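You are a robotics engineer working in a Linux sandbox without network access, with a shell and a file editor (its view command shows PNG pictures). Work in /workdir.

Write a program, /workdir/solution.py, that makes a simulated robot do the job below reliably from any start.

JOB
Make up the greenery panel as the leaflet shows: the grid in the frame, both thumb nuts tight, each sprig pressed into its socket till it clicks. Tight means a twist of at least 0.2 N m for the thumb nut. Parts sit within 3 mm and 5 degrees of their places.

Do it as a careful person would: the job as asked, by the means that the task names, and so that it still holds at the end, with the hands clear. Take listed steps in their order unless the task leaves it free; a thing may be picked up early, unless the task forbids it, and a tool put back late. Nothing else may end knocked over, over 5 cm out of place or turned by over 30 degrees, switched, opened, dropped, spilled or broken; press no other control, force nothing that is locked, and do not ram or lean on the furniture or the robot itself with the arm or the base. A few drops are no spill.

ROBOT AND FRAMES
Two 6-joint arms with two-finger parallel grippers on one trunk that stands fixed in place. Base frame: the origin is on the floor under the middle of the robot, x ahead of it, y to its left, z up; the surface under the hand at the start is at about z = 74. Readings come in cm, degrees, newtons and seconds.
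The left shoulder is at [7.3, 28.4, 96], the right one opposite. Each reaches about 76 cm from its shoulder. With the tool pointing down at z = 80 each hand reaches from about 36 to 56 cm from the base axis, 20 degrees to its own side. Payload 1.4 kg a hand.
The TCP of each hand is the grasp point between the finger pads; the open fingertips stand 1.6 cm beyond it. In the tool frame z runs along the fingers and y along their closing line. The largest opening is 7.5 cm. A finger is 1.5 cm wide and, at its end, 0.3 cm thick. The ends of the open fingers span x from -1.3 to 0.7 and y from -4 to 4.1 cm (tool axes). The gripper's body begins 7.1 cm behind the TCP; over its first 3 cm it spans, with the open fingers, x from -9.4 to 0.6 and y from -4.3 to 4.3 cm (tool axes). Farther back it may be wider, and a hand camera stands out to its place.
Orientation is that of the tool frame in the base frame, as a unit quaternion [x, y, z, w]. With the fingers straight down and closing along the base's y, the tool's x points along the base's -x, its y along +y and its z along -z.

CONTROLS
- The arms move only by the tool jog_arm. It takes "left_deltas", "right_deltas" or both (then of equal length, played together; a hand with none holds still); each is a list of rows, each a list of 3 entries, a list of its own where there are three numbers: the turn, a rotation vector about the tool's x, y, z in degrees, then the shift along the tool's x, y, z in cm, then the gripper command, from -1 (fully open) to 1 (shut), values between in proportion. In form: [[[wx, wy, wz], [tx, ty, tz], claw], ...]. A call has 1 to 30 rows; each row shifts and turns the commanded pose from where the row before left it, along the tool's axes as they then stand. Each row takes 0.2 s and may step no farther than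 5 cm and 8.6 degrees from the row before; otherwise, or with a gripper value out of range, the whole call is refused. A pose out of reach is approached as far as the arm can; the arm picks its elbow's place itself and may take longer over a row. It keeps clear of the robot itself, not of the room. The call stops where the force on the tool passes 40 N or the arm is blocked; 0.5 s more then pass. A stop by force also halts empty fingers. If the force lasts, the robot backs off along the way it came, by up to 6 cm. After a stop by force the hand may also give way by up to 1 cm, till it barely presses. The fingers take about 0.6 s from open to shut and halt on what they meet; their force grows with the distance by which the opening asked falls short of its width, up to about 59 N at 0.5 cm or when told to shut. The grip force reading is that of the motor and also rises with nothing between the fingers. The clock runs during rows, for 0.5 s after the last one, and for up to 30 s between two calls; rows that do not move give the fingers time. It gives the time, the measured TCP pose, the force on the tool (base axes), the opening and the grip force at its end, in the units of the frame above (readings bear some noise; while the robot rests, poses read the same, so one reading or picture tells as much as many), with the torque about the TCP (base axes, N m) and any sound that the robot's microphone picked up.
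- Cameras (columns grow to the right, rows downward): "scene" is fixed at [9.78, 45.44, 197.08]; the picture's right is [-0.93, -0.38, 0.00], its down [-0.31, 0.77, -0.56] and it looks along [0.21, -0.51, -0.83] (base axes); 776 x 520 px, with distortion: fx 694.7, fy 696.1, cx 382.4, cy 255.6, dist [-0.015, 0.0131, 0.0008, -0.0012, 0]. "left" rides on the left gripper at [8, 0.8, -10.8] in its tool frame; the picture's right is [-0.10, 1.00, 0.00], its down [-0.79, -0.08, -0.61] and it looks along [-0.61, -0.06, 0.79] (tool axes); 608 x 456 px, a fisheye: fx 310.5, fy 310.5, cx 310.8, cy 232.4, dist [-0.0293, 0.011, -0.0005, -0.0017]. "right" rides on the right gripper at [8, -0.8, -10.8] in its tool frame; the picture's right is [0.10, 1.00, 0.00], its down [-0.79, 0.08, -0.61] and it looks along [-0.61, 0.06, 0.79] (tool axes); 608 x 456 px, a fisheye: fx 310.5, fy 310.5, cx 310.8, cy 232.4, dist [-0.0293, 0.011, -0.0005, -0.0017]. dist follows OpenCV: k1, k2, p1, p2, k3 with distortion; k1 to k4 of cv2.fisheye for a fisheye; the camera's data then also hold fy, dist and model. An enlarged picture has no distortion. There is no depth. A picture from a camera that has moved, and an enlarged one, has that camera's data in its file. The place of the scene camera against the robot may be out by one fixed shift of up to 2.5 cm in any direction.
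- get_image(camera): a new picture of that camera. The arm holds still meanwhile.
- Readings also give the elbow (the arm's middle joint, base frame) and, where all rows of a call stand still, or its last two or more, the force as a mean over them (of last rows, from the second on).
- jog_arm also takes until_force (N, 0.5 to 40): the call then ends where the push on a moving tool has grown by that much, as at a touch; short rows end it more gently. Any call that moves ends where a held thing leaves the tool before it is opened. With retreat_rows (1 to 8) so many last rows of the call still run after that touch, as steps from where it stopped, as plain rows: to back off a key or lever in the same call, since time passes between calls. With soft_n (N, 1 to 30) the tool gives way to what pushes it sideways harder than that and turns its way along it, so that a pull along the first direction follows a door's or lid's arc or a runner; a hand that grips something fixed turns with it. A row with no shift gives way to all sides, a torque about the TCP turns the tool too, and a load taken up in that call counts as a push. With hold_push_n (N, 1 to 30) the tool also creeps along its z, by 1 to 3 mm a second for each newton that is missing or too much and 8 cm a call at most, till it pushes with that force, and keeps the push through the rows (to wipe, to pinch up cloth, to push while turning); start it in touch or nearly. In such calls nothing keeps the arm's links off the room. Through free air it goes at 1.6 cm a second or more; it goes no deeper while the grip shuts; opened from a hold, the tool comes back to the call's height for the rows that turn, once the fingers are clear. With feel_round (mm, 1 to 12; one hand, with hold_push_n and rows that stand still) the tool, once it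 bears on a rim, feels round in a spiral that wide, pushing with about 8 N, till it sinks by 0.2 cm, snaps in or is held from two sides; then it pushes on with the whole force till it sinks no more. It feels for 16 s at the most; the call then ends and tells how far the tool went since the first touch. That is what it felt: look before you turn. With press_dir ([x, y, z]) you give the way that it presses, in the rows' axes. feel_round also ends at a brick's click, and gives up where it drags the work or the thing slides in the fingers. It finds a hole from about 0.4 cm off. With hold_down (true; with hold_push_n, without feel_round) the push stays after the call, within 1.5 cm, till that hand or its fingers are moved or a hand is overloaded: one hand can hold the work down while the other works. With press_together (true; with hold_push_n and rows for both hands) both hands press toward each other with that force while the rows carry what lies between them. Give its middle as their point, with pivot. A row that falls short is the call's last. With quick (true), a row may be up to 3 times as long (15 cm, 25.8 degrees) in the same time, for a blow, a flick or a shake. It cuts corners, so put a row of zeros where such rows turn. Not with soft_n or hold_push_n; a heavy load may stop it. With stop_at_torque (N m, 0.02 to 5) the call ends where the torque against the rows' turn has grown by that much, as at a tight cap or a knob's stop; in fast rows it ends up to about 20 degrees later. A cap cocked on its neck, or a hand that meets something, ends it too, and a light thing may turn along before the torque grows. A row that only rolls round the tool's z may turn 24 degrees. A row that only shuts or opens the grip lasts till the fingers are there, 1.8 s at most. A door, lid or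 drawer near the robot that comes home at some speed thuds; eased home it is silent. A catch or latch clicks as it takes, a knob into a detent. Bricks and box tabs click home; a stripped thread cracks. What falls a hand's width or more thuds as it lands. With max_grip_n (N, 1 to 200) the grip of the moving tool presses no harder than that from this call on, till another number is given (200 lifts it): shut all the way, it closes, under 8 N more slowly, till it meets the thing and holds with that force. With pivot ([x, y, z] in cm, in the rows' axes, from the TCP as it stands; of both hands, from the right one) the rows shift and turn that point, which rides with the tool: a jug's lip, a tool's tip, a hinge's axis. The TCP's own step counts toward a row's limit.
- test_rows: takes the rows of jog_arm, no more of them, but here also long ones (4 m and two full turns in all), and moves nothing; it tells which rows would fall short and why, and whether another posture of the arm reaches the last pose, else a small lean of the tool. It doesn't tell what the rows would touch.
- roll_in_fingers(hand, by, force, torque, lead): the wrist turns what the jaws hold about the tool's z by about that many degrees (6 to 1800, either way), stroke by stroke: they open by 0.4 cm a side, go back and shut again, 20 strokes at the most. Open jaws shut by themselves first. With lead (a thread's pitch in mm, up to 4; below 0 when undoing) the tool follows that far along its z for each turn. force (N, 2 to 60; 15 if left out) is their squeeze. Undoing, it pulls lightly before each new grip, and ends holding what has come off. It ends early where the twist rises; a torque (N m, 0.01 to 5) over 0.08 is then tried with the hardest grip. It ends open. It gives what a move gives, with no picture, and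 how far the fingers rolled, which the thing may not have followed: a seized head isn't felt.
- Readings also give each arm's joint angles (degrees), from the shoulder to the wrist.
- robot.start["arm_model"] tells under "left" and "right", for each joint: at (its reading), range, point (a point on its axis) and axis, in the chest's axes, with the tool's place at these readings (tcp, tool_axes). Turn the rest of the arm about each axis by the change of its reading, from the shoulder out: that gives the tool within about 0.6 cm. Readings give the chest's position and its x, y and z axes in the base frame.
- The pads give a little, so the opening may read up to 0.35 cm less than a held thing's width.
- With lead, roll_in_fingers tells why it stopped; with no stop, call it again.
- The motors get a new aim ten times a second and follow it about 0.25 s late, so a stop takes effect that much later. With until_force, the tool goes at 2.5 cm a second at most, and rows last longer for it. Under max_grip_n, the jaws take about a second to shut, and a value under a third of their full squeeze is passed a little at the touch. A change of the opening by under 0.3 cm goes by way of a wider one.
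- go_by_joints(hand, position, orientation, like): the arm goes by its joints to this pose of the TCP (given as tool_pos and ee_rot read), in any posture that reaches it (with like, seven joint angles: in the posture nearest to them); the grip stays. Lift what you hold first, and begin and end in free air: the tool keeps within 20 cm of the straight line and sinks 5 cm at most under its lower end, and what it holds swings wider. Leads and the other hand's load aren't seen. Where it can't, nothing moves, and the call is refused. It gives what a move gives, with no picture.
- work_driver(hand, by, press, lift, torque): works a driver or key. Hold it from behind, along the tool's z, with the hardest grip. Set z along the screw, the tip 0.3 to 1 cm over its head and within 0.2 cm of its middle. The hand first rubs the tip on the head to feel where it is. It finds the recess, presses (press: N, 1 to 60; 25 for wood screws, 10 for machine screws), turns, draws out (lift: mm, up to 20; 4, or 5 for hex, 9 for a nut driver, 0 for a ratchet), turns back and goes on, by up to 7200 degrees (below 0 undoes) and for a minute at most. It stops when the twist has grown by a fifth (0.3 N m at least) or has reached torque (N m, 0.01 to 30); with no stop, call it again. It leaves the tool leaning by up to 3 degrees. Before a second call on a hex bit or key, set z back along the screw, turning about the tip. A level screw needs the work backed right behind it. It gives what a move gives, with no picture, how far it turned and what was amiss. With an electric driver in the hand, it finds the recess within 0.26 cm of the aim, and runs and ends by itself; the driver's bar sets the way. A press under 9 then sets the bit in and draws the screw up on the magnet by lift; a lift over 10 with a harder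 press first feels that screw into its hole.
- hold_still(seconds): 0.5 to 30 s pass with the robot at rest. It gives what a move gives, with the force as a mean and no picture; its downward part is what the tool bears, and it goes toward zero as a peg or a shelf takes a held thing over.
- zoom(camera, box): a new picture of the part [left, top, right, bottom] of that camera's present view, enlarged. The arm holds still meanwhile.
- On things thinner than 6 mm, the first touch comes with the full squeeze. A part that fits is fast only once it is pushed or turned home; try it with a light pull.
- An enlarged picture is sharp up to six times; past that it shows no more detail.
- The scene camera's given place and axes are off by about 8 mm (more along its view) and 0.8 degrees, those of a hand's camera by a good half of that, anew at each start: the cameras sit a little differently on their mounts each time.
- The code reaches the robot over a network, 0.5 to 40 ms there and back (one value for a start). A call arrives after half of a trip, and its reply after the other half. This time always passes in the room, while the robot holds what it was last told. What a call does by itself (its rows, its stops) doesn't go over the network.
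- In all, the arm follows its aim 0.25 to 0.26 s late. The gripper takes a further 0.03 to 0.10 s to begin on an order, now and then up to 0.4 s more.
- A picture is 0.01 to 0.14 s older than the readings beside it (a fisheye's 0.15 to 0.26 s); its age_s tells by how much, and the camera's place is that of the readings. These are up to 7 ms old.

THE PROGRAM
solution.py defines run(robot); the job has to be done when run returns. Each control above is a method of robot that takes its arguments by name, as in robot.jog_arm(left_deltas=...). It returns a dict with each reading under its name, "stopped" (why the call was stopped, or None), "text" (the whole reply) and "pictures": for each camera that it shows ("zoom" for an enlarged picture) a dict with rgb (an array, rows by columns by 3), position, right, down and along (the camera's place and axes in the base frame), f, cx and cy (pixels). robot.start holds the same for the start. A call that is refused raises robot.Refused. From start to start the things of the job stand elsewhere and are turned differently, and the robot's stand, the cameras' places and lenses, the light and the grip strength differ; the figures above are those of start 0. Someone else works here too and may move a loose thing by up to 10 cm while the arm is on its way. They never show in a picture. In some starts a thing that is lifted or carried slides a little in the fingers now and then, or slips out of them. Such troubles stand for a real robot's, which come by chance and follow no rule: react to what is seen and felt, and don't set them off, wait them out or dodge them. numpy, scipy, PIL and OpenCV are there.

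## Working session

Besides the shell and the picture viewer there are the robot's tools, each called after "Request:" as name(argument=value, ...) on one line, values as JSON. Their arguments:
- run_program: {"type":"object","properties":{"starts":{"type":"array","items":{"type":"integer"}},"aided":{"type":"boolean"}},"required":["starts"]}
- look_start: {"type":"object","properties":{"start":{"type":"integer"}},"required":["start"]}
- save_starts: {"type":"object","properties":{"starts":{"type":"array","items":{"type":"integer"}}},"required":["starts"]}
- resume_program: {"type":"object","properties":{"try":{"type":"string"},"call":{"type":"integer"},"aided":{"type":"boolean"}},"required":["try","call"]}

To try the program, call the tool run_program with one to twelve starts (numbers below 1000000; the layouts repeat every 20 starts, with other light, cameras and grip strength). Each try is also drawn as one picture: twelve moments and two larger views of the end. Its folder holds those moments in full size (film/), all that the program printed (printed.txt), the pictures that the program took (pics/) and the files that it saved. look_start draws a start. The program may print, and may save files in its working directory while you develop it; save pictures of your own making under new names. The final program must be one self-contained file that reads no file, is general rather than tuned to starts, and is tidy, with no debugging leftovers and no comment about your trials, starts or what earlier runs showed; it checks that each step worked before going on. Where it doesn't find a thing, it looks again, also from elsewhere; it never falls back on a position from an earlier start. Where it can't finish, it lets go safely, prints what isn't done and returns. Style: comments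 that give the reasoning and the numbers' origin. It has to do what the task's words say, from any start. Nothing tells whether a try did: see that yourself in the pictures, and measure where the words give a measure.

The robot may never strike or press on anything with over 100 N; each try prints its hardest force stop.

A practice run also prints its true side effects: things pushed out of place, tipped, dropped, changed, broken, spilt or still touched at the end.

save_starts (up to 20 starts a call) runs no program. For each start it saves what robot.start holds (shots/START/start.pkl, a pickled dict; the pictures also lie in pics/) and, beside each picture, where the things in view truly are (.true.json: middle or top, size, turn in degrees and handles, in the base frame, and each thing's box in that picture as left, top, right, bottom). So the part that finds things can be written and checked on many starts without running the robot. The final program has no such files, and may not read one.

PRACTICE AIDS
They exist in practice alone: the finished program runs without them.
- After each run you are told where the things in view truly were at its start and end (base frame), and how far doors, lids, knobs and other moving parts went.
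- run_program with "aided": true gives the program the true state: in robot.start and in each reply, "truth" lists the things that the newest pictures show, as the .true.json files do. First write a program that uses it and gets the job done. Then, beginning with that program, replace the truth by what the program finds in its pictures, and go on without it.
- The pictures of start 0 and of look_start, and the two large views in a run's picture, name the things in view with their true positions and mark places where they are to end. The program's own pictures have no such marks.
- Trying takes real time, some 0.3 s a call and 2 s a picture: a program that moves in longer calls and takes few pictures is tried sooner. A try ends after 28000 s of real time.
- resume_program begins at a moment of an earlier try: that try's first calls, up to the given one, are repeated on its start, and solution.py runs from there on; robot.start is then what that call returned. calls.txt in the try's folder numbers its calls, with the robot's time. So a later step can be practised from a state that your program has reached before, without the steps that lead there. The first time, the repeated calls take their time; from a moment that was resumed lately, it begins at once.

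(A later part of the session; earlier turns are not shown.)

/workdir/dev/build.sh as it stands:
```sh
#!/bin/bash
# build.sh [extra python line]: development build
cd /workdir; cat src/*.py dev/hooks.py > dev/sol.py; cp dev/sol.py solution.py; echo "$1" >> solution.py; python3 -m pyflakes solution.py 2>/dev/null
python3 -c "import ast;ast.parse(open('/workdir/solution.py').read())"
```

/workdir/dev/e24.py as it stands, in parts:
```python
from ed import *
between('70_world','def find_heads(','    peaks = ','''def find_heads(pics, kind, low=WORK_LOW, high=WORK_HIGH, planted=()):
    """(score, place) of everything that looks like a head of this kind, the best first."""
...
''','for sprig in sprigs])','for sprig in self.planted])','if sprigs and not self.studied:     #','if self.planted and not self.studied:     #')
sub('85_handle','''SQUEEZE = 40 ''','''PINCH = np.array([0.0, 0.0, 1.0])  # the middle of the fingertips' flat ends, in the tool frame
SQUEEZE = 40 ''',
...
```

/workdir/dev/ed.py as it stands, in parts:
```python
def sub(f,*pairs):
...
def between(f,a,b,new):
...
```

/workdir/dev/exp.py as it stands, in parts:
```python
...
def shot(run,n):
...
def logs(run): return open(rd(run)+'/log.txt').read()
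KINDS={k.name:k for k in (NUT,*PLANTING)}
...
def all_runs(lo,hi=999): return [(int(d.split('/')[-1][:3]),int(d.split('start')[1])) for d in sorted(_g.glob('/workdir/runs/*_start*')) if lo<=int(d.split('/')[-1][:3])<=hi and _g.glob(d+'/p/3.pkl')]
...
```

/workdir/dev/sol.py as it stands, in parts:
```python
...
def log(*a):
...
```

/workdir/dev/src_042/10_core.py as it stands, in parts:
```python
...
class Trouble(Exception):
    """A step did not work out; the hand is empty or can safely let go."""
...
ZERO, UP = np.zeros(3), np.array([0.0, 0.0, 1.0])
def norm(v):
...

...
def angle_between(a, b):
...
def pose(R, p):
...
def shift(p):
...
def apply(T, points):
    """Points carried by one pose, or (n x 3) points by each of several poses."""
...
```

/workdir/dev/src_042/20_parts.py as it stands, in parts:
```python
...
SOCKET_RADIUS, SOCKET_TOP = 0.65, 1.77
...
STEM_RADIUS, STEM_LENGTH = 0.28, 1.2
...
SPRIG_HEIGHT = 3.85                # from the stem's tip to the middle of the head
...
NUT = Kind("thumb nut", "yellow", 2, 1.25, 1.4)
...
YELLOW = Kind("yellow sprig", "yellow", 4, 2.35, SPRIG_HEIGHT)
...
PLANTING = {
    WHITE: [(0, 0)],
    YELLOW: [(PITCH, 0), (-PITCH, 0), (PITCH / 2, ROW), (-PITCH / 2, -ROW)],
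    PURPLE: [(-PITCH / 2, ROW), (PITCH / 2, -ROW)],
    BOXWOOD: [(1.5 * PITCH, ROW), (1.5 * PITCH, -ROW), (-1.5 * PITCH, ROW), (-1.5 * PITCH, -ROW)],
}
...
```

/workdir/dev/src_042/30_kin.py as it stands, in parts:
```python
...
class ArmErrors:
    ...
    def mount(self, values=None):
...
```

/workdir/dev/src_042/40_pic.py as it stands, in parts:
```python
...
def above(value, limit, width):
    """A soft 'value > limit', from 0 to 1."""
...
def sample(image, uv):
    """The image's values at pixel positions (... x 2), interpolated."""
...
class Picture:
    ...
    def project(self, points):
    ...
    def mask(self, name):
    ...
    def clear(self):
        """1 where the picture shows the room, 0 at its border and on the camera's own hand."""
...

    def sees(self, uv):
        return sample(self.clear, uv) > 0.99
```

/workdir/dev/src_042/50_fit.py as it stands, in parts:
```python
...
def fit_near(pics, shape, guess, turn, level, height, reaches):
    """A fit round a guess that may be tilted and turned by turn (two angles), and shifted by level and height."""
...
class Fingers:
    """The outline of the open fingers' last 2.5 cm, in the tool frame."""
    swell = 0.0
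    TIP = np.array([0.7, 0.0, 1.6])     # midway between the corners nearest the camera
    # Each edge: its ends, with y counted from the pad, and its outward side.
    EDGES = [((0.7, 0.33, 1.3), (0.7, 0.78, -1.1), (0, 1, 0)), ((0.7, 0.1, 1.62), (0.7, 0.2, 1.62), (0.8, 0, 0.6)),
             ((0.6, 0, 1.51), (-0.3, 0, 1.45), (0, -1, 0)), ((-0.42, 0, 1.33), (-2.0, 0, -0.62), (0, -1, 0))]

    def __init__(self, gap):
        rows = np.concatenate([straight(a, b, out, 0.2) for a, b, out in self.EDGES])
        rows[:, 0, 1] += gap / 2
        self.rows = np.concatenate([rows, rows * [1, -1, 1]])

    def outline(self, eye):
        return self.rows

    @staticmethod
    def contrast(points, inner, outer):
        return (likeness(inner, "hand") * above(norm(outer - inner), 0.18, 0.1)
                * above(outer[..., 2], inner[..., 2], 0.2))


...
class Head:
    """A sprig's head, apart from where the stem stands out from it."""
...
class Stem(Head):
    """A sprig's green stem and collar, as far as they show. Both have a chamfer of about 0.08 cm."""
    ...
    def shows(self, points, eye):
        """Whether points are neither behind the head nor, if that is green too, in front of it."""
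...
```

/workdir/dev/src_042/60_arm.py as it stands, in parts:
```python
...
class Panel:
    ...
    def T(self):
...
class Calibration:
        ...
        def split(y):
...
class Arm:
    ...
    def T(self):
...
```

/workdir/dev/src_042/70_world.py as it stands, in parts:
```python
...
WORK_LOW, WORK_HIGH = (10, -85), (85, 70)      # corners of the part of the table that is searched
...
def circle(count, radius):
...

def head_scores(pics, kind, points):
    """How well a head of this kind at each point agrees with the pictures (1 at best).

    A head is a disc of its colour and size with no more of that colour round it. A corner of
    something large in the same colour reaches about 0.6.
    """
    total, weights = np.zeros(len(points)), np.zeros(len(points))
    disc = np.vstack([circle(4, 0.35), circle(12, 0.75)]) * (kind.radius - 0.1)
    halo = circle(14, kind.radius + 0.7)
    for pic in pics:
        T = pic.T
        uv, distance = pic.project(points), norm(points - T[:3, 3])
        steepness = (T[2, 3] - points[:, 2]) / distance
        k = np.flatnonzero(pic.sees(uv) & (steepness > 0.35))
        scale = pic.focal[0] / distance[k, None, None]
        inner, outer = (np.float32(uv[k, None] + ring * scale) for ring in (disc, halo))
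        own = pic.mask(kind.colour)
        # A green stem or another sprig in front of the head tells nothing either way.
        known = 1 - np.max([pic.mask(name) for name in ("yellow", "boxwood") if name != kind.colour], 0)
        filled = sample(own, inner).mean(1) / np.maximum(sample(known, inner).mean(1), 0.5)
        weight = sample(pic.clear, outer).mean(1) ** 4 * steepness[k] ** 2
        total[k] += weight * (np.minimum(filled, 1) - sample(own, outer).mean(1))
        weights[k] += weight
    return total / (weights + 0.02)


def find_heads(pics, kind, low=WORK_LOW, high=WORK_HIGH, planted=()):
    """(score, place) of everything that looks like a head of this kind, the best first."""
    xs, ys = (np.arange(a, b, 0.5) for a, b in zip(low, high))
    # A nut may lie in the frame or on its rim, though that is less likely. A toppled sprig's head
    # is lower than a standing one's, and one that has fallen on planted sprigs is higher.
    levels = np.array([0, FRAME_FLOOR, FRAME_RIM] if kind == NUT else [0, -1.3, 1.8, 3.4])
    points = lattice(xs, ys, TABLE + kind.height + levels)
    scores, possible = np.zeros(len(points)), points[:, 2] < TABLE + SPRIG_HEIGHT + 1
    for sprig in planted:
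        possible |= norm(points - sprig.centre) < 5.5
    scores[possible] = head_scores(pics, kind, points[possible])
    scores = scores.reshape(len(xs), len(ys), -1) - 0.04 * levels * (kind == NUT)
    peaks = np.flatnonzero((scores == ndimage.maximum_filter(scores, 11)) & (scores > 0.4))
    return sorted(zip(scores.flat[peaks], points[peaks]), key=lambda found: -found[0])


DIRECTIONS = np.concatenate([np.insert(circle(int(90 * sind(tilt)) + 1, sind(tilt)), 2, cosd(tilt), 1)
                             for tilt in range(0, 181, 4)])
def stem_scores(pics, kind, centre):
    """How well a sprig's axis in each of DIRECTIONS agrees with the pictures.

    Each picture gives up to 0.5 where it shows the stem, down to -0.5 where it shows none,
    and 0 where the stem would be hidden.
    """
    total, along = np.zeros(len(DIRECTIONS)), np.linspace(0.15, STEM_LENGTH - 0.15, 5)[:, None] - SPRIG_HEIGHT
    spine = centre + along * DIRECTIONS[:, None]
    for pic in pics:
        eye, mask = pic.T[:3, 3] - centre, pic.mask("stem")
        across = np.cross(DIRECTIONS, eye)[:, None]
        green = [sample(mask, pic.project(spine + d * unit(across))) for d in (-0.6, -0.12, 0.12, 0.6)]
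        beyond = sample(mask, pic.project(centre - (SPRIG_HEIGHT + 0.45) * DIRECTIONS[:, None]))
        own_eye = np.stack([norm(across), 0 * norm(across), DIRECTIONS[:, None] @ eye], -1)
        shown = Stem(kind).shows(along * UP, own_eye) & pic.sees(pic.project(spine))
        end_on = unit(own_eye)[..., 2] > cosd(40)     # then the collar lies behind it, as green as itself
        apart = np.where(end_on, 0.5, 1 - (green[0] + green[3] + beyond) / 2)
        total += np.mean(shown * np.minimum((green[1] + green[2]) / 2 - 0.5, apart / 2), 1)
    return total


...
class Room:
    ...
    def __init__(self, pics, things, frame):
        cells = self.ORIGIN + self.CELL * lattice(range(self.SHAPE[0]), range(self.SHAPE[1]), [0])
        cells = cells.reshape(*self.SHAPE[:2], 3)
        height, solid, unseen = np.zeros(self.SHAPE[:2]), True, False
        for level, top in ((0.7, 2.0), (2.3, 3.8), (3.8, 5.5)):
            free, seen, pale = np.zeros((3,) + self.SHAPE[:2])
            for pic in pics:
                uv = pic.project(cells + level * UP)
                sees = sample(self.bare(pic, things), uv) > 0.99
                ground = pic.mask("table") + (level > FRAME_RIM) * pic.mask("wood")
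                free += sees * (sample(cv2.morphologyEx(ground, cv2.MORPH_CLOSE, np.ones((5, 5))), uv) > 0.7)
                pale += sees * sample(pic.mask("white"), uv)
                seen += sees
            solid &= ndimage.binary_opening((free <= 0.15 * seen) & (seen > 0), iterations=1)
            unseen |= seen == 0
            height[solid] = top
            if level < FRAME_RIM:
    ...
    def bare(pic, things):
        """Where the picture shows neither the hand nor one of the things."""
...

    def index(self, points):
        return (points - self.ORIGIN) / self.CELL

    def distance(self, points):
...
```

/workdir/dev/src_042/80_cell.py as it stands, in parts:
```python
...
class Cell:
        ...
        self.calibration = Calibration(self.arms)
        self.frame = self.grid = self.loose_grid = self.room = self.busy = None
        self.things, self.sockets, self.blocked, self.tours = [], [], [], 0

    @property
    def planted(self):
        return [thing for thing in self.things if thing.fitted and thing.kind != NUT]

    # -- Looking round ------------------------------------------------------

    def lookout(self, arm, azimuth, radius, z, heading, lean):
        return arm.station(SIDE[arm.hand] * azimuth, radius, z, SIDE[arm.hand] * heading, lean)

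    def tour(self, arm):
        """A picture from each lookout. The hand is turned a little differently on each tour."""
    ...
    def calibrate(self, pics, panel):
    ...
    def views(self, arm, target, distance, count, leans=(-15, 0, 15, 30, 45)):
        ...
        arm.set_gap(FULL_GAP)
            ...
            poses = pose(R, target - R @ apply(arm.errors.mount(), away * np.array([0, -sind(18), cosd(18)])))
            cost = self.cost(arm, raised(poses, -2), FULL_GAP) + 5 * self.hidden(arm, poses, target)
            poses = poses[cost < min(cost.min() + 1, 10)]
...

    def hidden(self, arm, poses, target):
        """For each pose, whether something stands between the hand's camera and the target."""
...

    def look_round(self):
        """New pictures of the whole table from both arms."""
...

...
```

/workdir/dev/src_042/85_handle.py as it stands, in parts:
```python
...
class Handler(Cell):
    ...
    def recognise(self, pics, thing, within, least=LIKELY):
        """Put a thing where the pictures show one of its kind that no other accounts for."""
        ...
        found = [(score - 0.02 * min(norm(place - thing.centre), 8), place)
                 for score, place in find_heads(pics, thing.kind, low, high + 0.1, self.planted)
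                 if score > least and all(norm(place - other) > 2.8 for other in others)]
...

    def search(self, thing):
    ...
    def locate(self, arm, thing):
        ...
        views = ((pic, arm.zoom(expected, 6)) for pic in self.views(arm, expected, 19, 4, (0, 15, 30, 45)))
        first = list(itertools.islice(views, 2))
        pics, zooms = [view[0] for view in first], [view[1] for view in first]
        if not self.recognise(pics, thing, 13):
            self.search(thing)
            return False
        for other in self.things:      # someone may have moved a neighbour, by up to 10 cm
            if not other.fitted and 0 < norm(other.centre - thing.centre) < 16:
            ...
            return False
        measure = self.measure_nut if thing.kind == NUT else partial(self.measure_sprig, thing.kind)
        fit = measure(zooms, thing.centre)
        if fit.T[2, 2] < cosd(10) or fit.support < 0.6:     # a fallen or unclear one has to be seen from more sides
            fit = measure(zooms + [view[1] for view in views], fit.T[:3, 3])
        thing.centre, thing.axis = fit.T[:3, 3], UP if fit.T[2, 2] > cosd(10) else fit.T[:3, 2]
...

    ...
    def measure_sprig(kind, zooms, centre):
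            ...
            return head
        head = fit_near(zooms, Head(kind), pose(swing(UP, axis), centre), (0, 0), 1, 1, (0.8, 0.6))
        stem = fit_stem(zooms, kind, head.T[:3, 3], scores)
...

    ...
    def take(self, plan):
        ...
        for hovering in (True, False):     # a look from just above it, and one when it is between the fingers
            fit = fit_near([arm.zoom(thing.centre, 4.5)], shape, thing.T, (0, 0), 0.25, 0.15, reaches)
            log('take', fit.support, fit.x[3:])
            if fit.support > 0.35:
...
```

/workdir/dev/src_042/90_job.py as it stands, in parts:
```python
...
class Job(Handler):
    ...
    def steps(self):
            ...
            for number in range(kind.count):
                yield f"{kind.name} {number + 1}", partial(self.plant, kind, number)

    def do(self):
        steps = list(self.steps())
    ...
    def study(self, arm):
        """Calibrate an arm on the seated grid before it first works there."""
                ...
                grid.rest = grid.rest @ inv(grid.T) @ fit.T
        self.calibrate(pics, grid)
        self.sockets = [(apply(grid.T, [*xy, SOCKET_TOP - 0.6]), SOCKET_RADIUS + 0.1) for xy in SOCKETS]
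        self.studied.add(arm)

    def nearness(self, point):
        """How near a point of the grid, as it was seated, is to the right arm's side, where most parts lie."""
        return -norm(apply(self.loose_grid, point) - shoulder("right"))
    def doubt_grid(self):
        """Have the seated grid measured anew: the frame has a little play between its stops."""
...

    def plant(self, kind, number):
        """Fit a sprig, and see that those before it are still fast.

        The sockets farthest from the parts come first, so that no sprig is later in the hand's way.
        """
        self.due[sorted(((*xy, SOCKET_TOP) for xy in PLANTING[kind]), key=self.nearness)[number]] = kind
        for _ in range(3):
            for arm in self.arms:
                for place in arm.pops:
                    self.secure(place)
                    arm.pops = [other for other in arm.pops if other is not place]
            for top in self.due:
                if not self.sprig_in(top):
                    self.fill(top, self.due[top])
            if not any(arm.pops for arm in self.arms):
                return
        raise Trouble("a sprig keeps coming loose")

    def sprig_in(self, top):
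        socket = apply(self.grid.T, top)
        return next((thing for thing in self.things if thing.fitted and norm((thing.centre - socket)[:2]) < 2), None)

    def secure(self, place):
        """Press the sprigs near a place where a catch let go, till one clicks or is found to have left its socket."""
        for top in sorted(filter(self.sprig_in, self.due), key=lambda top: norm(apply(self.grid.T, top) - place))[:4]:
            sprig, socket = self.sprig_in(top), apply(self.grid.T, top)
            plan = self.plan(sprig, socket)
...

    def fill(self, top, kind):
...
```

View /workdir/view/a.png

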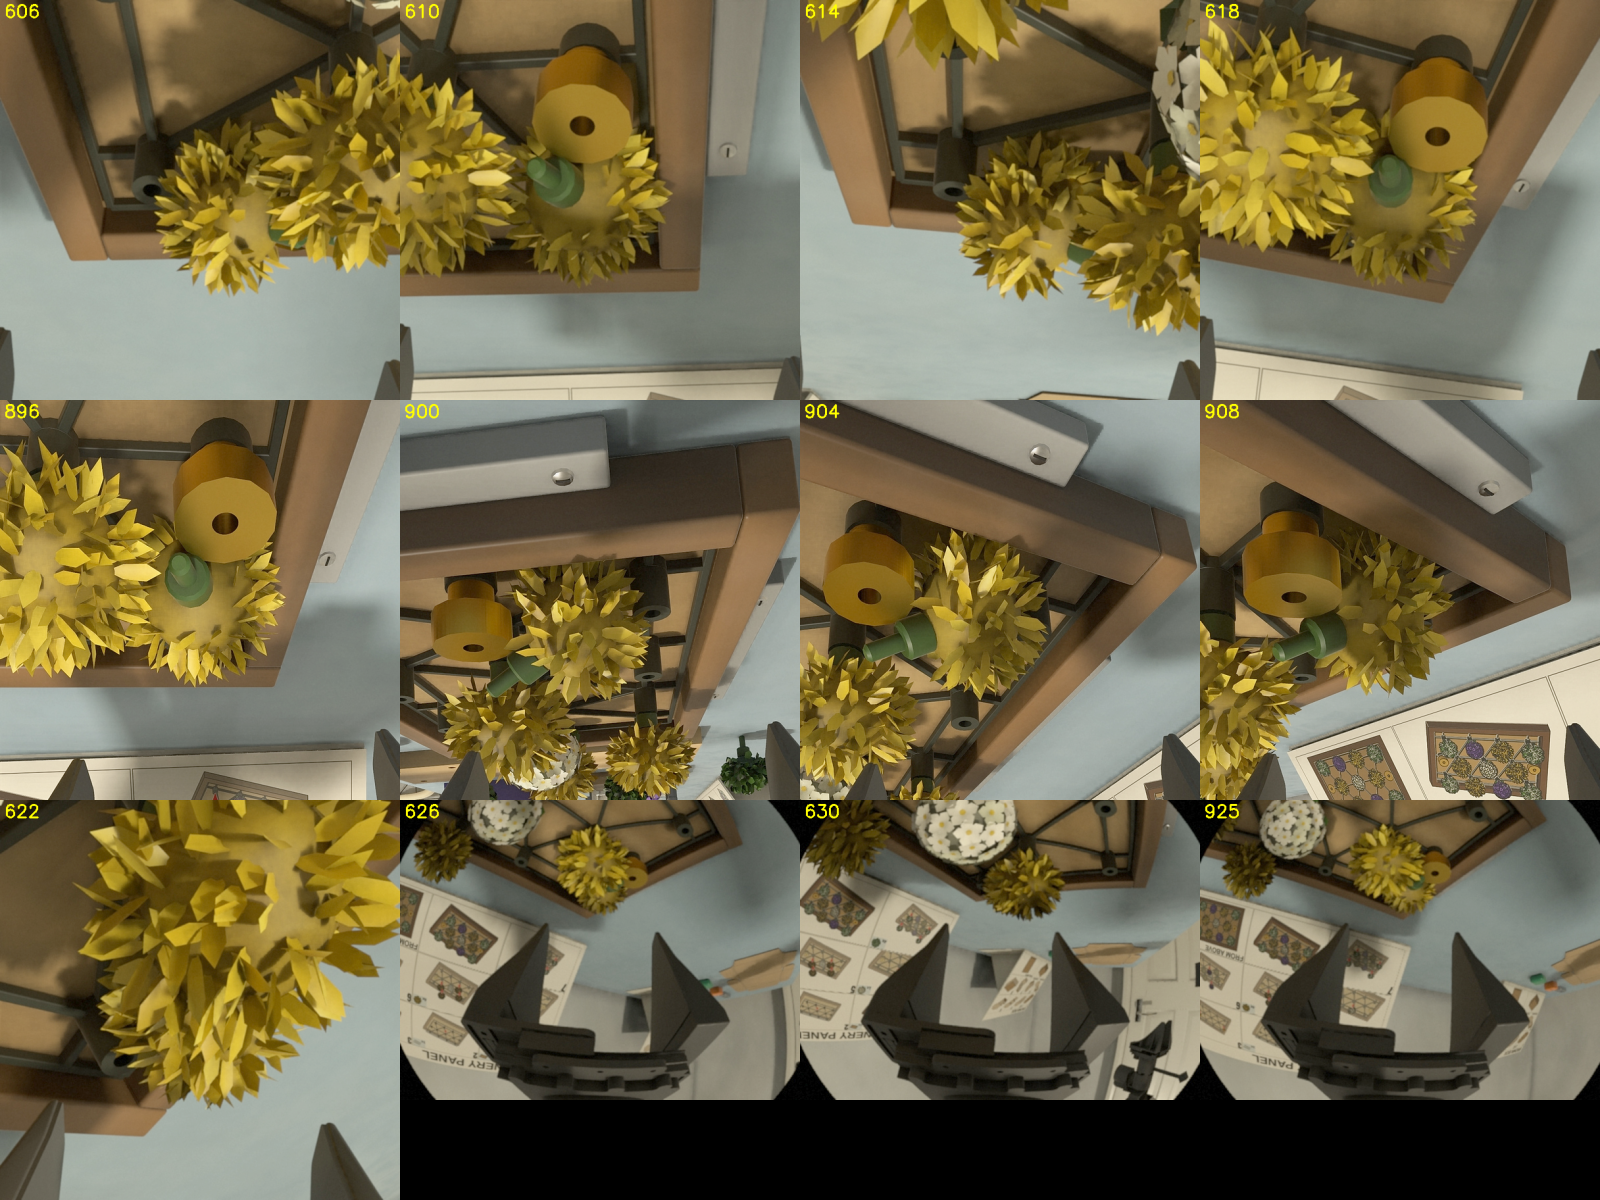

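```bash
cd /workdir/dev && cat ed.py && cat > t26.py <<'E'
from exp import *
import sys
# presence scores at all sockets in study pictures
res=[]
for run in all_runs(42):
    L=logs(run).splitlines(); last=[]
    for l in L:
        m=re.match(r'  #(\d+) look',l)
        if m: last.append(int(m[1]))
        if l.startswith('perch'):
            pics=[shot(run,n) for n in last[-4:]]
            th=pics[-1].things
            for t in th: t.kind=KINDS[t.kind.name]
            g=pics[-1].grid.T
            pres=[head_scores(pics,t.kind,t.centre[None])[0] for t in th if t.fitted and t.kind!=NUT]
            ab=[]
            for k,xs in PLANTING.items():
                for xy in xs:
                    c=apply(g,[*xy,SOCKET_TOP-STEM_LENGTH+SPRIG_HEIGHT])
                    if not any(t.fitted and norm(t.centre-c)<2 for t in th): ab.append(head_scores(pics,k,c[None])[0])
            st=[round(float(angle_between(p.T[:3,3]-g[:3,3],UP))) for p in pics]
            print(run,last[-1],st,'present min %.2f'%min(pres),np.sort(pres)[:3],'absent max %.2f'%max(ab+[-1]))
E
python3 t26.py
```

```text
def sub(f,*pairs):
    s=open('/workdir/src/'+f.removesuffix('.py')+'.py').read()
    for a,b in zip(pairs[::2],pairs[1::2]):
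        assert a in s,(f,a); s=s.replace(a,b)
    open('/workdir/src/'+f.removesuffix('.py')+'.py','w').write(s)
def between(f,a,b,new):
    s=open('/workdir/src/'+f.removesuffix('.py')+'.py').read(); i=s.index(a); j=s.index(b,i) if b else len(s)
    open('/workdir/src/'+f.removesuffix('.py')+'.py','w').write(s[:i]+new+s[j:])
(42, 101) 413 [50, 50, 51, 50] present min 0.75 [0.75] absent max 0.02
(42, 101) 514 [35, 50, 50, 50] present min 0.72 [0.72 0.92] absent max 0.06
(42, 101) 801 [50, 35, 50, 35] present min 0.81 [0.81 0.83 0.89] absent max 0.00
(42, 101) 1101 [21, 50, 20, 35] present min 0.31 [0.31 0.8  0.84] absent max 0.00
(42, 103) 687 [50, 50, 50, 50] present min 0.69 [0.69 0.82 0.84] absent max 0.00
(42, 103) 831 [50, 50, 50, 50] present min 0.56 [0.56 0.68 0.8 ] absent max 0.00
(42, 103) 976 [35, 50, 35, 50] present min 0.82 [0.82 0.87 0.9 ] absent max 0.04
(42, 103) 1153 [34, 20, 20, 50] present min 0.83 [0.83 0.83 0.87] absent max 0.01
(42, 103) 1245 [20, 50, 35, 20] present min 0.88 [0.88 0.89 0.9 ] absent max 0.00
(42, 103) 1354 [35, 20, 20, 20] present min 0.81 [0.81 0.85 0.87] absent max 0.00
(42, 103) 1485 [34, 20, 50, 20] present min 0.70 [0.7  0.8  0.81] absent max 0.00
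(42, 103) 1572 [20, 49, 35, 19] present min 0.86 [0.86 0.87 0.88] absent max 0.00
(42, 105) 580 [50, 50, 50, 50] present min 0.68 [0.68 0.78 0.86] absent max 0.00
(42, 105) 833 [50, 50, 50, 49] present min 0.66 [0.66 0.72 0.76] absent max 0.01
(42, 105) 1026 [49, 35, 35, 50] present min 0.77 [0.77 0.87 0.88] absent max 0.28
(42, 105) 1231 [50, 49, 50, 50] present min 0.68 [0.68 0.7  0.77] absent max 0.00
(42, 105) 1328 [35, 20, 50, 20] present min 0.81 [0.81 0.9  0.9 ] absent max 0.03
(42, 105) 1578 [50, 20, 20, 35] present min 0.81 [0.81 0.86 0.88] absent max 0.00
(42, 105) 1763 [35, 19, 50, 19] present min 0.80 [0.8  0.84 0.85] absent max 0.00
(42, 105) 1855 [20, 50, 20, 35] present min 0.85 [0.85 0.86 0.89] absent max 0.00
(42, 106) 581 [49, 50, 50, 49] present min 0.86 [0.86 0.86] absent max 0.05
(42, 106) 830 [50, 50, 50, 50] present min 0.71 [0.71 0.77 0.8 ] absent max 0.11
(42, 106) 968 [50, 50, 49, 50] present min 0.77 [0.77 0.79 0.8 ] absent max 0.00
(42, 106) 1050 [49, 50, 50, 50] present min 0.78 [0.78 0.81 0.82] absent max 0.00
(42, 106) 1244 [34, 20, 20, 50] present min 0.79 [0.79 0.87 0.91] absent max 0.01
(42, 106) 1369 [50, 19, 20, 35] present min 0.79 [0.79 0.85 0.9 ] absent max 0.00
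(42, 106) 1499 [35, 20, 50, 19] present min 0.82 [0.82 0.87 0.91] absent max 0.00
(42, 106) 1646 [35, 20, 20, 50] present min 0.80 [0.8  0.87 0.89] absent max 0.00
(42, 107) 628 [49, 49, 49, 49] present min 0.69 [0.69 0.84 0.84] absent max 0.00
(42, 107) 710 [50, 49, 49, 49] present min 0.58 [0.58 0.79 0.81] absent max 0.00
(42, 107) 918 [50, 50, 50, 49] present min 0.79 [0.79 0.84 0.85] absent max 0.00
(42, 107) 1128 [34, 19, 50, 19] present min 0.81 [0.81 0.82 0.85] absent max 0.01
(42, 107) 1359 [49, 49, 50, 49] present min 0.66 [0.66 0.7  0.77] absent max 0.00
(42, 107) 1531 [50, 49, 49, 49] present min 0.64 [0.64 0.66 0.75] absent max 0.19
(42, 107) 1773 [50, 50, 50, 50] present min 0.89 [0.89 0.9  0.91] absent max 0.01
(42, 107) 1883 [34, 19, 50, 19] present min 0.82 [0.82 0.83 0.87] absent max 0.00
(42, 107) 2089 [49, 19, 20, 34] present min 0.78 [0.78 0.85 0.86] absent max 0.22
(42, 107) 2281 [34, 19, 50, 19] present min 0.70 [0.7  0.74 0.78] absent max 0.00
(42, 108) 676 [50, 50, 50, 49] present min 0.61 [0.61 0.83 0.89] absent max 0.01
(42, 108) 877 [50, 49, 50, 49] present min 0.50 [0.5  0.58 0.77] absent max 0.00
(42, 108) 1225 [50, 34, 35, 50] present min -0.04 [-0.04  0.79  0.86] absent max 0.00
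(42, 108) 1263 [50, 49, 50, 50] present min -0.10 [-0.1   0.75  0.84] absent max 0.11
(42, 108) 1371 [34, 20, 20, 20] present min 0.00 [0.   0.81 0.88] absent max 0.01
(42, 108) 1545 [35, 20, 20, 20] present min 0.01 [0.01 0.67 0.76] absent max 0.00
(42, 108) 1668 [20, 35, 35, 20] present min -0.01 [-0.01  0.8   0.89] absent max 0.00
(42, 108) 1878 [19, 35, 35, 20] present min -0.00 [-0.    0.83  0.85] absent max 0.00
(42, 110) 586 [49, 49, 49, 49] present min 0.66 [0.66 0.74 0.8 ] absent max 0.00
(42, 110) 892 [50, 50, 50, 50] present min 0.81 [0.81 0.86 0.87] absent max 0.00
```

```bash
cd /workdir/dev && head -30 ../src/10_core.py && cat > e26.py <<'E'
from ed import *
sub('40_pic','''    def sees(self, uv):
''','''    def without(self, things, margin=0.2):
        """The same picture, with the things' heads counted as out of view."""
        pic = copy(self)
        pic.clear = self.clear.copy()
        for thing in things:
            radius = (thing.kind.radius + margin) * self.focal[0] / norm(thing.centre - self.T[:3, 3])
            cv2.circle(pic.clear, self.project(thing.centre).clip(-1e4, 1e4).astype(int).tolist(), int(radius) + 2, 0, -1)
        return pic

    def sees(self, uv):
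''')
between('70_world','    @staticmethod\n    def bare(','    def index(','')
sub('70_world','sees = sample(self.bare(pic, things), uv) > 0.99','sees = pic.without(things, 0.9).sees(uv)',
'def head_scores(pics, kind, points):','def head_scores(pics, kind, points, twins=()):',
'''    something large in the same colour reaches about 0.6.
''','''    something large in the same colour reaches about 0.6. twins are known things of that colour.
''',
'''        own = pic.mask(kind.colour)
''','''        bare = pic.without(twins).clear
        own = bare * pic.mask(kind.colour)
''',
'known = 1 - np.max([pic.mask(name) for name in ("yellow", "boxwood") if name != kind.colour], 0)',
'known = bare * (1 - np.max([pic.mask(name) for name in ("yellow", "boxwood") if name != kind.colour], 0))',
'high=WORK_HIGH, planted=()):','high=WORK_HIGH, planted=(), twins=()):',
'head_scores(pics, kind, points[possible])','head_scores(pics, kind, points[possible], twins)')
sub('80_cell','''    # -- Looking round ---''','''    def twins(self, thing):
        """The fitted things that could be mistaken for it."""
        return [other for other in self.things
                if other.fitted and other is not thing and other.kind.colour == thing.kind.colour]

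    # -- Looking round ---''',
'5 * self.hidden(arm, poses, target)','5 * self.hidden(arm, poses, target, 4)')
between('80_cell','    def hidden(','    def look_round(','''    def hidden(self, arm, poses, target, width=0.1):
        """For each pose, the share of a target of this width that things hide from the hand's camera."""
        line = np.linspace(poses[..., :3, :] @ arm.errors.mount()[:, 3], target, 20)[:-3]
        hidden = self.room.distance(line) < 0.3
        for thing in self.things:
            if norm((thing.centre - target)[:2]) > 1:
                hidden = np.maximum(hidden, above(thing.kind.radius + 0.8, norm(line - thing.centre), width))
        return hidden.max(0)

''')
sub('85_handle','find_heads(pics, thing.kind, low, high + 0.1, self.planted)','find_heads(pics, thing.kind, low, high + 0.1, self.planted, self.twins(thing))')
E
cat util.py | head -40
```

```text
import itertools
import re
from collections import namedtuple
from contextlib import suppress
from functools import cached_property, partial

import cv2
import numpy as np
from scipy import ndimage
from scipy.optimize import least_squares
from scipy.spatial import KDTree
from scipy.spatial.transform import Rotation


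class Trouble(Exception):
    """A step did not work out; the hand is empty or can safely let go."""


# ---------------------------------------------------------------------------
# Geometry (cm and degrees throughout; a pose is a 4 x 4 matrix)
# ---------------------------------------------------------------------------

ZERO, UP = np.zeros(3), np.array([0.0, 0.0, 1.0])


def norm(v):
    return np.linalg.norm(v, axis=-1)


def unit(v):
import json,pickle,glob,sys,time
from sol import *
import sol
from mont import mont
np.set_printoptions(precision=2,suppress=True,linewidth=190)
class FakeArm:
    def __init__(s,hand,q=None,gap=7.5): s.hand=hand; s.q=q; s.gap=gap; s.errors=ArmErrors(hand)
def rawpic(path):
    p=json.load(open(path[:-4]+'.json')); p['rgb']=cv2.imread(path)[:,:,::-1].copy(); return p
def loadpic(path,hand=None,gap=7.5,tint=None,arm=None):
    p=rawpic(path); name=path[:-4].split('_')[-1]
    if arm: hand=arm.hand
    hand=hand or (name if name in SIDE else None)
    if tint is None: tint=table_colour(rawpic(path.rsplit('/',1)[0]+f'/000_{hand or "scene"}.png')['rgb'])
    if hand:
        arm=arm or FakeArm(hand); arm.gap=gap; arm.q=inverse(hand,Picture(p,tint).stand@inv(nominal_mount(hand)))
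    return Picture(p,tint,arm)
def truth(s):
    th={}
    for c in ['scene','left','right']:
        for t in json.load(open(f'/workdir/shots/{s%20}/pics/000_{c}.true.json'))['things']: th[(t['name'],tuple(t.get('centre',[])))]=t
    return list(th.values())
def show(pic,g=0.7): return (255*(pic.rgb[:,:,::-1]/255.)**g).astype(np.uint8).copy()
def dots(im,uv,col=(0,0,255),r=1,k=1):
    for p in np.reshape(uv,(-1,2)):
        if np.all(np.abs(p)<5000): cv2.circle(im,tuple(np.round(((p+.5)*k-.5)*8).astype(int).tolist()),int(r*8),col,-1,cv2.LINE_AA,3)
    return im
def tri(pics,uvs):
    A=np.zeros((3,3));b=np.zeros(3)
    for p,uv in zip(pics,uvs):
        d=p.T[:3,:3]@p.rays(uv); M=np.eye(3)-np.outer(d,d); A+=M; b+=M@p.T[:3,3]
    return np.linalg.solve(A,b)
def plot(series,w=1500,h=260,title=''):
    Y=np.array(series,float); lo,hi=Y.min(),Y.max(); im=np.full((h,w,3),255,np.uint8)
    cols=[(0,0,220),(0,160,0),(220,0,0),(0,160,220),(200,0,200),(0,0,0)]
    for v in np.linspace(lo,hi,5):
        y=int(h-12-(v-lo)/(hi-lo+1e-9)*(h-24)); cv2.line(im,(0,y),(w,y),(220,220,220)); cv2.putText(im,f'{v:.2f}',(0,y),0,.4,(0,0,0))
    for k,y in enumerate(Y):
        P=np.c_[np.linspace(45,w-5,len(y)),h-12-(y-lo)/(hi-lo+1e-9)*(h-24)].astype(np.int32); cv2.polylines(im,[P],False,cols[k%6],1,cv2.LINE_AA)
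    cv2.putText(im,title,(60,14),0,.5,(0,0,0)); return im
```

```bash
cd /workdir/dev && cat >> e26.py <<'E'
sub('10_core','from functools','from copy import copy\nfrom functools')
sub('85_handle','''        first = list(itertools.islice(views, 2))
        pics, zooms = [view[0] for view in first], [view[1] for view in first]
        if not self.recognise(pics, thing, 13):
            self.search(thing)
            return False
''','''        pics, zooms = [], []
        for pic, zoom in views:
            pics, zooms = [*pics, pic], [*zooms, zoom]
            if len(pics) > 1 and self.recognise(pics, thing, 13):
                break
        else:
            self.search(thing)
            return False
''','partial(self.measure_sprig, thing.kind)','partial(self.measure_sprig, thing)',
'[view[1] for view in views]','[zoom for _, zoom in views]',
'''    @staticmethod
    def measure_sprig(kind, zooms, centre):
        head = fit_near(zooms, Head(kind), shift(centre), (0, 0), 1, 1, (1.2, 0.8, 0.6))
        centre = head.T[:3, 3]
        scores = stem_scores(zooms, kind, centre) + 0.05 * DIRECTIONS[:, 2]
''','''    def measure_sprig(self, thing, zooms, centre):
        kind, alone = thing.kind, [zoom.without(self.twins(thing)) for zoom in zooms]
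        head = fit_near(alone, Head(kind), shift(centre), (0, 0), 1, 1, (1.2, 0.8, 0.6))
        centre = head.T[:3, 3]
        scores = stem_scores([zoom.without(self.planted) for zoom in zooms], kind, centre) + 0.05 * DIRECTIONS[:, 2]
''','head = fit_near(zooms, Head(kind), pose(swing','head = fit_near(alone, Head(kind), pose(swing',
'''            fit = fit_near([arm.zoom(thing.centre, 4.5)], shape, thing.T, (0, 0), 0.25, 0.15, reaches)
''','''            zoom = arm.zoom(thing.centre, 4.5).without(self.twins(thing))
            fit = fit_near([zoom], shape, thing.T, (0, 0), 0.25, 0.15, reaches)
''')
sub('70_world','''        shown = Stem(kind).shows(along * UP, own_eye) & pic.sees(pic.project(spine))
''','''        shown = Stem(kind).shows(along * UP, own_eye) & (pic.sees(pic.project(spine)) | (green[1] + green[2] > 1))
''')
sub('90_job','''        self.calibrate(pics, grid)
''','''        self.calibrate(pics, grid)
        for sprig in self.planted if pics else ():     # a head in its place scores 0.5 or more, a bare socket about 0
            if head_scores(pics, sprig.kind, sprig.centre[None], self.twins(sprig))[0] < 0.3:
                log('MISSING', sprig.kind.name, sprig.centre)
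                self.lost, sprig.fitted = sprig, False
''','''                yield f"{kind.name} {number + 1}", partial(self.plant, kind, number)
''','''                yield f"{kind.name} {number + 1}", partial(self.plant, kind, number)
        yield "the last check", self.look_over
''')
between('90_job','    def plant(','    def sprig_in(','''    def plant(self, kind, number):
        """Fit a sprig. The sockets farthest from the parts come first, so that none is later in the hand's way."""
        self.due[sorted(((*xy, SOCKET_TOP) for xy in PLANTING[kind]), key=self.nearness)[number]] = kind
        self.make_good()

    def look_over(self):
        """See that every sprig is still in its socket, and fit again any that is not."""
        self.doubt_grid()
        self.study(self.busy or self.layer)
        self.make_good()

    def make_good(self):
        """End with a sprig fast in each socket that is due so far."""
        for _ in range(3):
            for arm in self.arms:
                for place in arm.pops:
                    self.secure(arm, place)
                    arm.pops = [other for other in arm.pops if other is not place]
            for top in self.due:
                if not self.sprig_in(top):
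                    self.fill(top, self.due[top])
            if all(map(self.sprig_in, self.due)) and not any(arm.pops for arm in self.arms):
                return
        raise Trouble("a sprig keeps coming loose")

''')
sub('90_job','''    def secure(self, place):
        """Press the sprigs near a place where a catch let go, till one clicks or is found to have left its socket."""
        for top in sorted(filter(self.sprig_in, self.due), key=lambda top: norm(apply(self.grid.T, top) - place))[:4]:
''','''    def secure(self, arm, place):
        """Find the sprig whose catch let go near a place: it has left its socket, or it clicks when pressed."""
        tops = sorted(filter(self.sprig_in, self.due), key=lambda top: norm(apply(self.grid.T, top) - place))
        self.doubt_grid()
        self.study(arm)
        for top in tops[:4] if all(map(self.sprig_in, tops)) else ():
''')
E
python3 e26.py && ./build.sh && cat > t27.py <<'E'
from exp import *
# replay recognise + measure on saved pictures of hard yellow cases
def job_at(p):
    J=Job.__new__(Job); J.things=p.things; J.grid=p.grid; J.frame=p.frame
    for t in J.things: t.kind=KINDS[t.kind.name]
    return J
for run in [(42,110),(42,107),(42,108),(42,103),(42,105),(42,106)]:
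    L=logs(run); L=L[L.index('== yellow sprig 4'):]; L=L[L.index('DROP'):].split('== purple')[0]
    print(run)
    for m in re.finditer(r'#(\d+) look\n  #(\d+) zoom\n(?:PATH.*\n)?  #(\d+) look\n  #(\d+) zoom\n(.*)',L):
        a,za,b,zb=[shot(run,int(m[i])) for i in (1,2,3,4)]
        J=job_at(a); t=[t for t in J.things if t.kind==YELLOW and not t.fitted][0]
        low,high=t.centre[:2]-13,t.centre[:2]+13
        f=find_heads([a,b],YELLOW,low,high,J.planted,J.twins(t))
        s=f'{m[1]} exp {t.centre} '+' '.join(f'{s:.2f}{p}' for s,p in f[:2])
        e=t.centre
        if J.recognise([a,b],t,13) and norm((t.centre-e)[:2])<2.2:
            fit=J.measure_sprig(t,[za,zb],t.centre); s+=f' => {fit.T[:3,3]} {fit.T[:3,2]} {fit.support:.2f}'
        print('  ',s,'| was',m[5][:24])
E
python3 t27.py; rm -f log.txt
```

```text
(42, 110)
   589 exp [49.04  0.32 77.85] 0.93[46.54  3.32 81.25] | was MOVED [49.04  0.32 77.85
   597 exp [46.54  3.32 81.25] 0.82[52.04  3.32 76.55] | was MOVED [46.54  3.32 81.25
   605 exp [53.04  3.82 76.55] 0.91[52.04  3.32 76.55] 0.67[47.04  3.82 81.25] => [52.08  3.31 77.04] [ 0.86  0.18 -0.47] 0.46 | was stem -0.35 0.05 [-0.1  -
   613 exp [52.04  3.32 76.55] 0.94[52.04  3.82 76.55] => [52.08  3.23 77.01] [ 0.86  0.07 -0.5 ] 0.71 | was stem -1.05 0.04 [-0.27 -
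   626 exp [51.96  3.23 77.2 ] 0.40[53.46  4.23 76.55] | was   #639 look
   685 exp [52.5   3.5  76.55] 0.53[49.5   1.5  79.65] | was MOVED [52.5   3.5  76.55
   693 exp [52.   -9.5  81.25] 0.89[50.5   3.   79.65] | was   #705 look
   766 exp [52.5   3.5  77.85] 0.95[49.    2.5  79.65] | was   #776 look
   824 exp [53.    3.5  76.55] 0.96[49.    2.5  79.65] | was   #834 look
   895 exp [53.    3.5  76.55] 0.96[48.5   2.5  79.65] | was stem -0.55 0.82 [ 0.89  
   903 exp [52.    3.5  77.85] 0.87[52.    3.   76.55] => [52.15  3.18 76.88] [ 0.86  0.21 -0.46] 0.79 | was stem -1.25 1.75 [ 0.87  
   925 exp [52.14  3.37 76.97] 0.65[53.14  4.37 76.55] => [52.86  3.88 76.46] [ 0.93  0.21 -0.31] 0.72 | was   #937 look
   983 exp [53.    3.5  76.55] 0.82[49.    2.5  79.65] | was   #995 look
   1041 exp [53.    3.5  76.55] 0.90[49.5   2.5  79.65] | was   #1053 look
   1099 exp [53.    3.5  76.55] 0.93[49.5   2.5  79.65] | was stem -0.55 0.05 [-0.3  -
   1107 exp [53.    3.5  76.55] 0.69[51.    0.   79.65] | was stem -1.15 0.05 [-0.3  -
   1115 exp [51.78  2.92 77.5 ] 0.68[51.78  1.92 77.85] 0.59[49.78 -2.08 81.25] => [51.69  2.18 78.  ] [0. 0. 1.] 0.73 | was stem -0.55 0.05 [-0.33 -
   1123 exp [52.78  3.92 76.55] 0.66[53.78  4.42 76.55] => [52.48  3.8  76.68] [ 0.87  0.21 -0.44] 0.73 | was stem -0.75 0.05 [-0.33 -
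   1131 exp [52.17  3.45 77.1 ] 0.93[52.17  3.45 76.55] 0.81[50.67 -2.55 81.25] => [52.08  3.36 77.07] [ 0.85  0.21 -0.48] 0.45 | was stem -0.65 0.05 [-0.39 -
(42, 107)
   631 exp [50.3  -5.1  77.85]  | was MOVED [50.3  -5.1  77.85
   645 exp [ 58.3  -12.1   77.85] 0.87[54.3  -2.6  77.85] 0.74[54.3  -9.1  81.25] | was MOVED [ 58.3  -12.1   77
   653 exp [ 55.3  -13.6   81.25] 0.89[53.8  -1.6  77.85] | was MOVED [ 55.3  -13.6   81
   661 exp [53.8  -1.6  77.85] 0.89[50.3  -4.1  81.25] 0.88[54.3  -0.1  76.55] => [54.1  -0.96 77.35] [0. 0. 1.] 0.57 | was MOVED [53.8  -1.6  77.85
   669 exp [50.3  -4.1  81.25] 0.78[54.8  -0.6  76.55] 0.54[50.3   0.4  81.25] | was MOVED [50.3  -4.1  81.25
   677 exp [54.8  -0.6  76.55] 0.40[55.8  -0.6  76.55] | was MOVED [54.8  -0.6  76.55
   685 exp [ 57.8  -13.1   77.85] 0.84[53.8  -6.1  79.65] 0.79[54.3  -9.6  81.25] | was MOVED [ 57.8  -13.1   77
   693 exp [ 55.3  -14.6   81.25] 0.85[54.3  -2.1  77.85] | was MOVED [ 55.3  -14.6   81
   713 exp [54.3  -1.6  77.85] 0.56[55.3  -1.1  76.55] => [54.12 -0.98 77.02] [-0.3  -0.96  0.01] 0.93 | was   #726 look
   772 exp [53.5  -1.   77.85] 0.89[54.5  -0.5  76.55] => [54.06 -0.9  77.2 ] [0. 0. 1.] 0.54 | was stem -0.65 0.1 [-0.24 -0
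   780 exp [54.5  -0.5  76.55] 0.94[54.5  -1.5  77.85] => [54.04 -1.13 77.41] [0. 0. 1.] 0.50 | was stem -1.05 0.05 [-0.09 -
   793 exp [54.06 -0.83 77.13] 0.89[53.56 -1.33 77.85] => [53.94 -1.25 77.6 ] [0. 0. 1.] 0.56 | was stem -0.65 0.05 [-0.09 -
   801 exp [53.56 -1.83 77.85] 0.94[54.06 -1.33 77.85] => [54.02 -1.09 77.34] [0. 0. 1.] 0.48 | was stem -1.05 0.05 [-0.09 -
   814 exp [53.93 -1.12 77.41] 0.94[54.43 -0.12 76.55] => [54.03 -1.07 77.37] [0. 0. 1.] 0.51 | was stem -0.65 0.05 [-0.15 -
   822 exp [54.43 -0.62 76.55] 0.94[54.43 -1.62 77.85] => [53.89 -1.27 77.52] [0. 0. 1.] 0.50 | was stem -1.05 0.05 [-0.09 -
   835 exp [53.92 -1.05 77.3 ] 0.95[54.42 -0.05 76.55] => [54.1  -0.65 77.11] [0. 0. 1.] 0.58 | was MOVED [53.92 -1.05 77.3 
   843 exp [48.42 -3.05 81.25] 0.89[53.92 -1.55 77.85] | was MOVED [48.42 -3.05 81.25
   867 exp [54.42 -1.05 77.85] 0.95[54.42 -1.55 76.55] 0.85[50.42  1.45 81.25] => [54.18 -1.21 76.73] [-0.27 -0.96 -0.03] 0.77 | was stem -0.55 0.97 [-0.31 -
   875 exp [54.42 -1.55 76.55] 0.92[54.42 -1.55 76.55] => [54.2  -1.04 76.87] [-0.24 -0.97 -0.07] 0.69 | was stem -1.15 1.55 [-0.31 -
   888 exp [54.15 -1.15 76.81] 0.92[54.15 -2.65 76.55] 0.84[50.65  2.85 81.25] => [54.19 -1.24 76.8 ] [-0.24 -0.97 -0.09] 0.78 | was stem -0.65 0.88 [-0.31 -
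   896 exp [54.65 -2.15 76.55] 0.92[54.65 -1.65 76.55] => [54.15 -1.07 76.97] [-0.25 -0.97 -0.05] 0.68 | was stem -1.35 1.94 [-0.31 -
   921 exp [54.14 -1.11 76.97] 0.92[54.14 -1.61 76.55] 0.82[51.14  2.89 81.25] => [54.19 -1.2  76.8 ] [-0.27 -0.96 -0.03] 0.87 | was stem -0.65 1.0 [-0.31 -0
   929 exp [54.64 -1.61 76.55] 0.91[54.14 -1.11 76.55] => [54.18 -0.96 76.95] [-0.27 -0.96 -0.03] 0.65 | was stem -1.35 1.63 [-0.24 -
   942 exp [54.13 -1.14 76.95] 0.95[54.13 -1.64 76.55] => [54.15 -1.21 76.83] [-0.3  -0.96 -0.03] 0.85 | was stem -0.65 0.72 [-0.31 -
   950 exp [54.13 -1.64 76.55] 0.91[53.63  0.36 77.85] => [53.98 -0.37 77.43] [0. 0. 1.] 0.47 | was stem -1.35 1.9 [-0.31 -0
   963 exp [54.2  -1.15 76.94] 0.94[54.2  -2.15 76.55] => [54.21 -1.19 76.87] [-0.25 -0.97 -0.05] 0.69 | was stem -0.65 0.8 [-0.31 -0
   971 exp [54.2  -0.15 77.85] 0.90[54.2  -1.65 76.55] 0.86[50.7   2.35 81.25] => [54.08 -0.94 77.03] [-0.29 -0.96 -0.03] 0.86 | was stem -1.35 1.87 [-0.31 -
   1007 exp [33.4   9.73 75.84] 0.82[36.9  12.23 76.55] 0.50[37.4  16.73 77.85] | was MOVED [33.4   9.73 75.84
   1024 exp [37.4  12.73 76.55] 0.88[37.4  12.23 76.55] => [36.99 12.16 76.13] [ 0.79 -0.3   0.54] 0.63 | was stem -0.45 0.71 [ 0.78 -
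   1033 exp [37.4  12.23 76.55] 0.91[36.9  12.23 76.55] => [37.12 12.33 76.27] [ 0.74 -0.26  0.62] 0.67 | was stem -0.55 1.23 [ 0.74 -
(42, 108)
   679 exp [ 48.5  -11.96  77.85]  | was MOVED [ 48.5  -11.96  77
   687 exp [ 57.5  -22.46  77.85]  | was   #700 look
   746 exp [ 32.   -18.5   76.55] 0.91[ 32.5  -18.5   76.55] 0.44[ 33.   -24.    77.85] => [ 32.33 -18.5   75.52] [ 0.03 -0.09 -1.  ] 0.66 | was stem -0.45 0.7 [ 0.04  0
   754 exp [ 32.5  -18.5   76.55] 0.89[ 32.5  -18.5   76.55] => [ 32.48 -18.21  75.65] [ 0.02  0.05 -1.  ] 0.78 | was stem -0.45 1.14 [ 0.04  
   792 exp [38.02  4.97 75.72] 0.92[38.52  4.47 77.85] => [38.03  5.06 76.04] [ 0.77 -0.64 -0.01] 0.82 | was stem -0.21 0.79 [ 0.76 -
   801 exp [38.52  4.47 77.85] 0.93[38.02  4.97 76.55] => [38.18  5.14 76.11] [ 0.78 -0.63  0.01] 1.00 | was stem -0.45 1.62 [ 0.76 -
(42, 103)
   690 exp [ 46.68 -25.46  77.85] 0.88[ 42.68 -29.96  76.55] | was MOVED [ 46.68 -25.46  77
   698 exp [ 42.68 -29.96  76.55] 0.95[ 42.68 -29.46  77.85] => [ 42.45 -29.62  77.14] [ 0.02  1.   -0.02] 0.67 | was stem -0.45 0.92 [0.03 0.
   707 exp [ 42.68 -29.46  77.85] 0.92[ 42.68 -29.96  77.85] => [ 42.48 -29.67  77.31] [0.02 1.   0.02] 0.95 | was stem -0.45 1.74 [0.03 1.
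(42, 105)
   583 exp [ 48.94 -16.97  77.85]  | was   #595 look
   641 exp [ 56.   -40.5   76.55] 0.83[ 56.5  -40.    76.55] => [ 56.98 -40.38  75.63] [ 0.02  0.01 -1.  ] 0.65 | was stem -0.45 0.63 [ 0.07  
   649 exp [ 56.5  -40.    76.55] 0.94[ 57.5  -41.    77.85] => [ 57.06 -40.83  77.37] [0. 0. 1.] 0.47 | was stem -0.95 1.05 [ 0.  0.
   690 exp [31.98  8.86 75.34] 0.92[31.98  9.36 76.55] => [32.15  9.09 75.9 ] [-0.56  0.45 -0.7 ] 0.77 | was stem -0.45 0.61 [-0.51  
   699 exp [31.98  9.36 76.55] 0.90[31.98  8.86 76.55] => [32.14  9.07 75.9 ] [-0.53  0.44 -0.72] 0.92 | was stem -0.45 1.55 [-0.55  
   748 exp [34.56 11.08 75.85] 0.88[34.56 11.08 76.55] => [34.48 10.96 76.32] [0.64 0.55 0.54] 0.76 | was stem -0.15 0.93 [0.6  0.
   757 exp [34.56 11.08 76.55] 0.92[35.06 11.08 76.55] => [34.28 10.94 76.21] [0.64 0.55 0.54] 0.81 | was stem -0.36 1.03 [0.6  0.
(42, 106)
   833 exp [ 48.52 -14.23  77.85] 0.96[ 50.52 -14.73  77.85] => [ 50.5  -14.75  77.13] [ 0.24 -0.4  -0.88] 0.92 | was stem 0.05 0.95 [ 0.24 -0
   841 exp [ 50.52 -14.73  77.85] 0.94[ 50.52 -15.23  77.85] => [ 50.45 -14.91  77.39] [ 0.25 -0.39 -0.89] 0.65 | was stem 0.05 1.41 [ 0.24 -0
   873 exp [36.14  5.05 76.16] 0.93[35.64  4.55 76.55] => [35.54  4.7  76.3 ] [ 0.76 -0.66 -0.  ] 0.89 | was stem -0.05 0.87 [ 0.77 -
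   882 exp [35.64  4.55 76.55] 0.91[35.14  5.05 76.55] => [35.47  4.77 76.19] [ 0.74 -0.61  0.28] 1.00 | was stem -0.55 1.4 [ 0.77 -0
```

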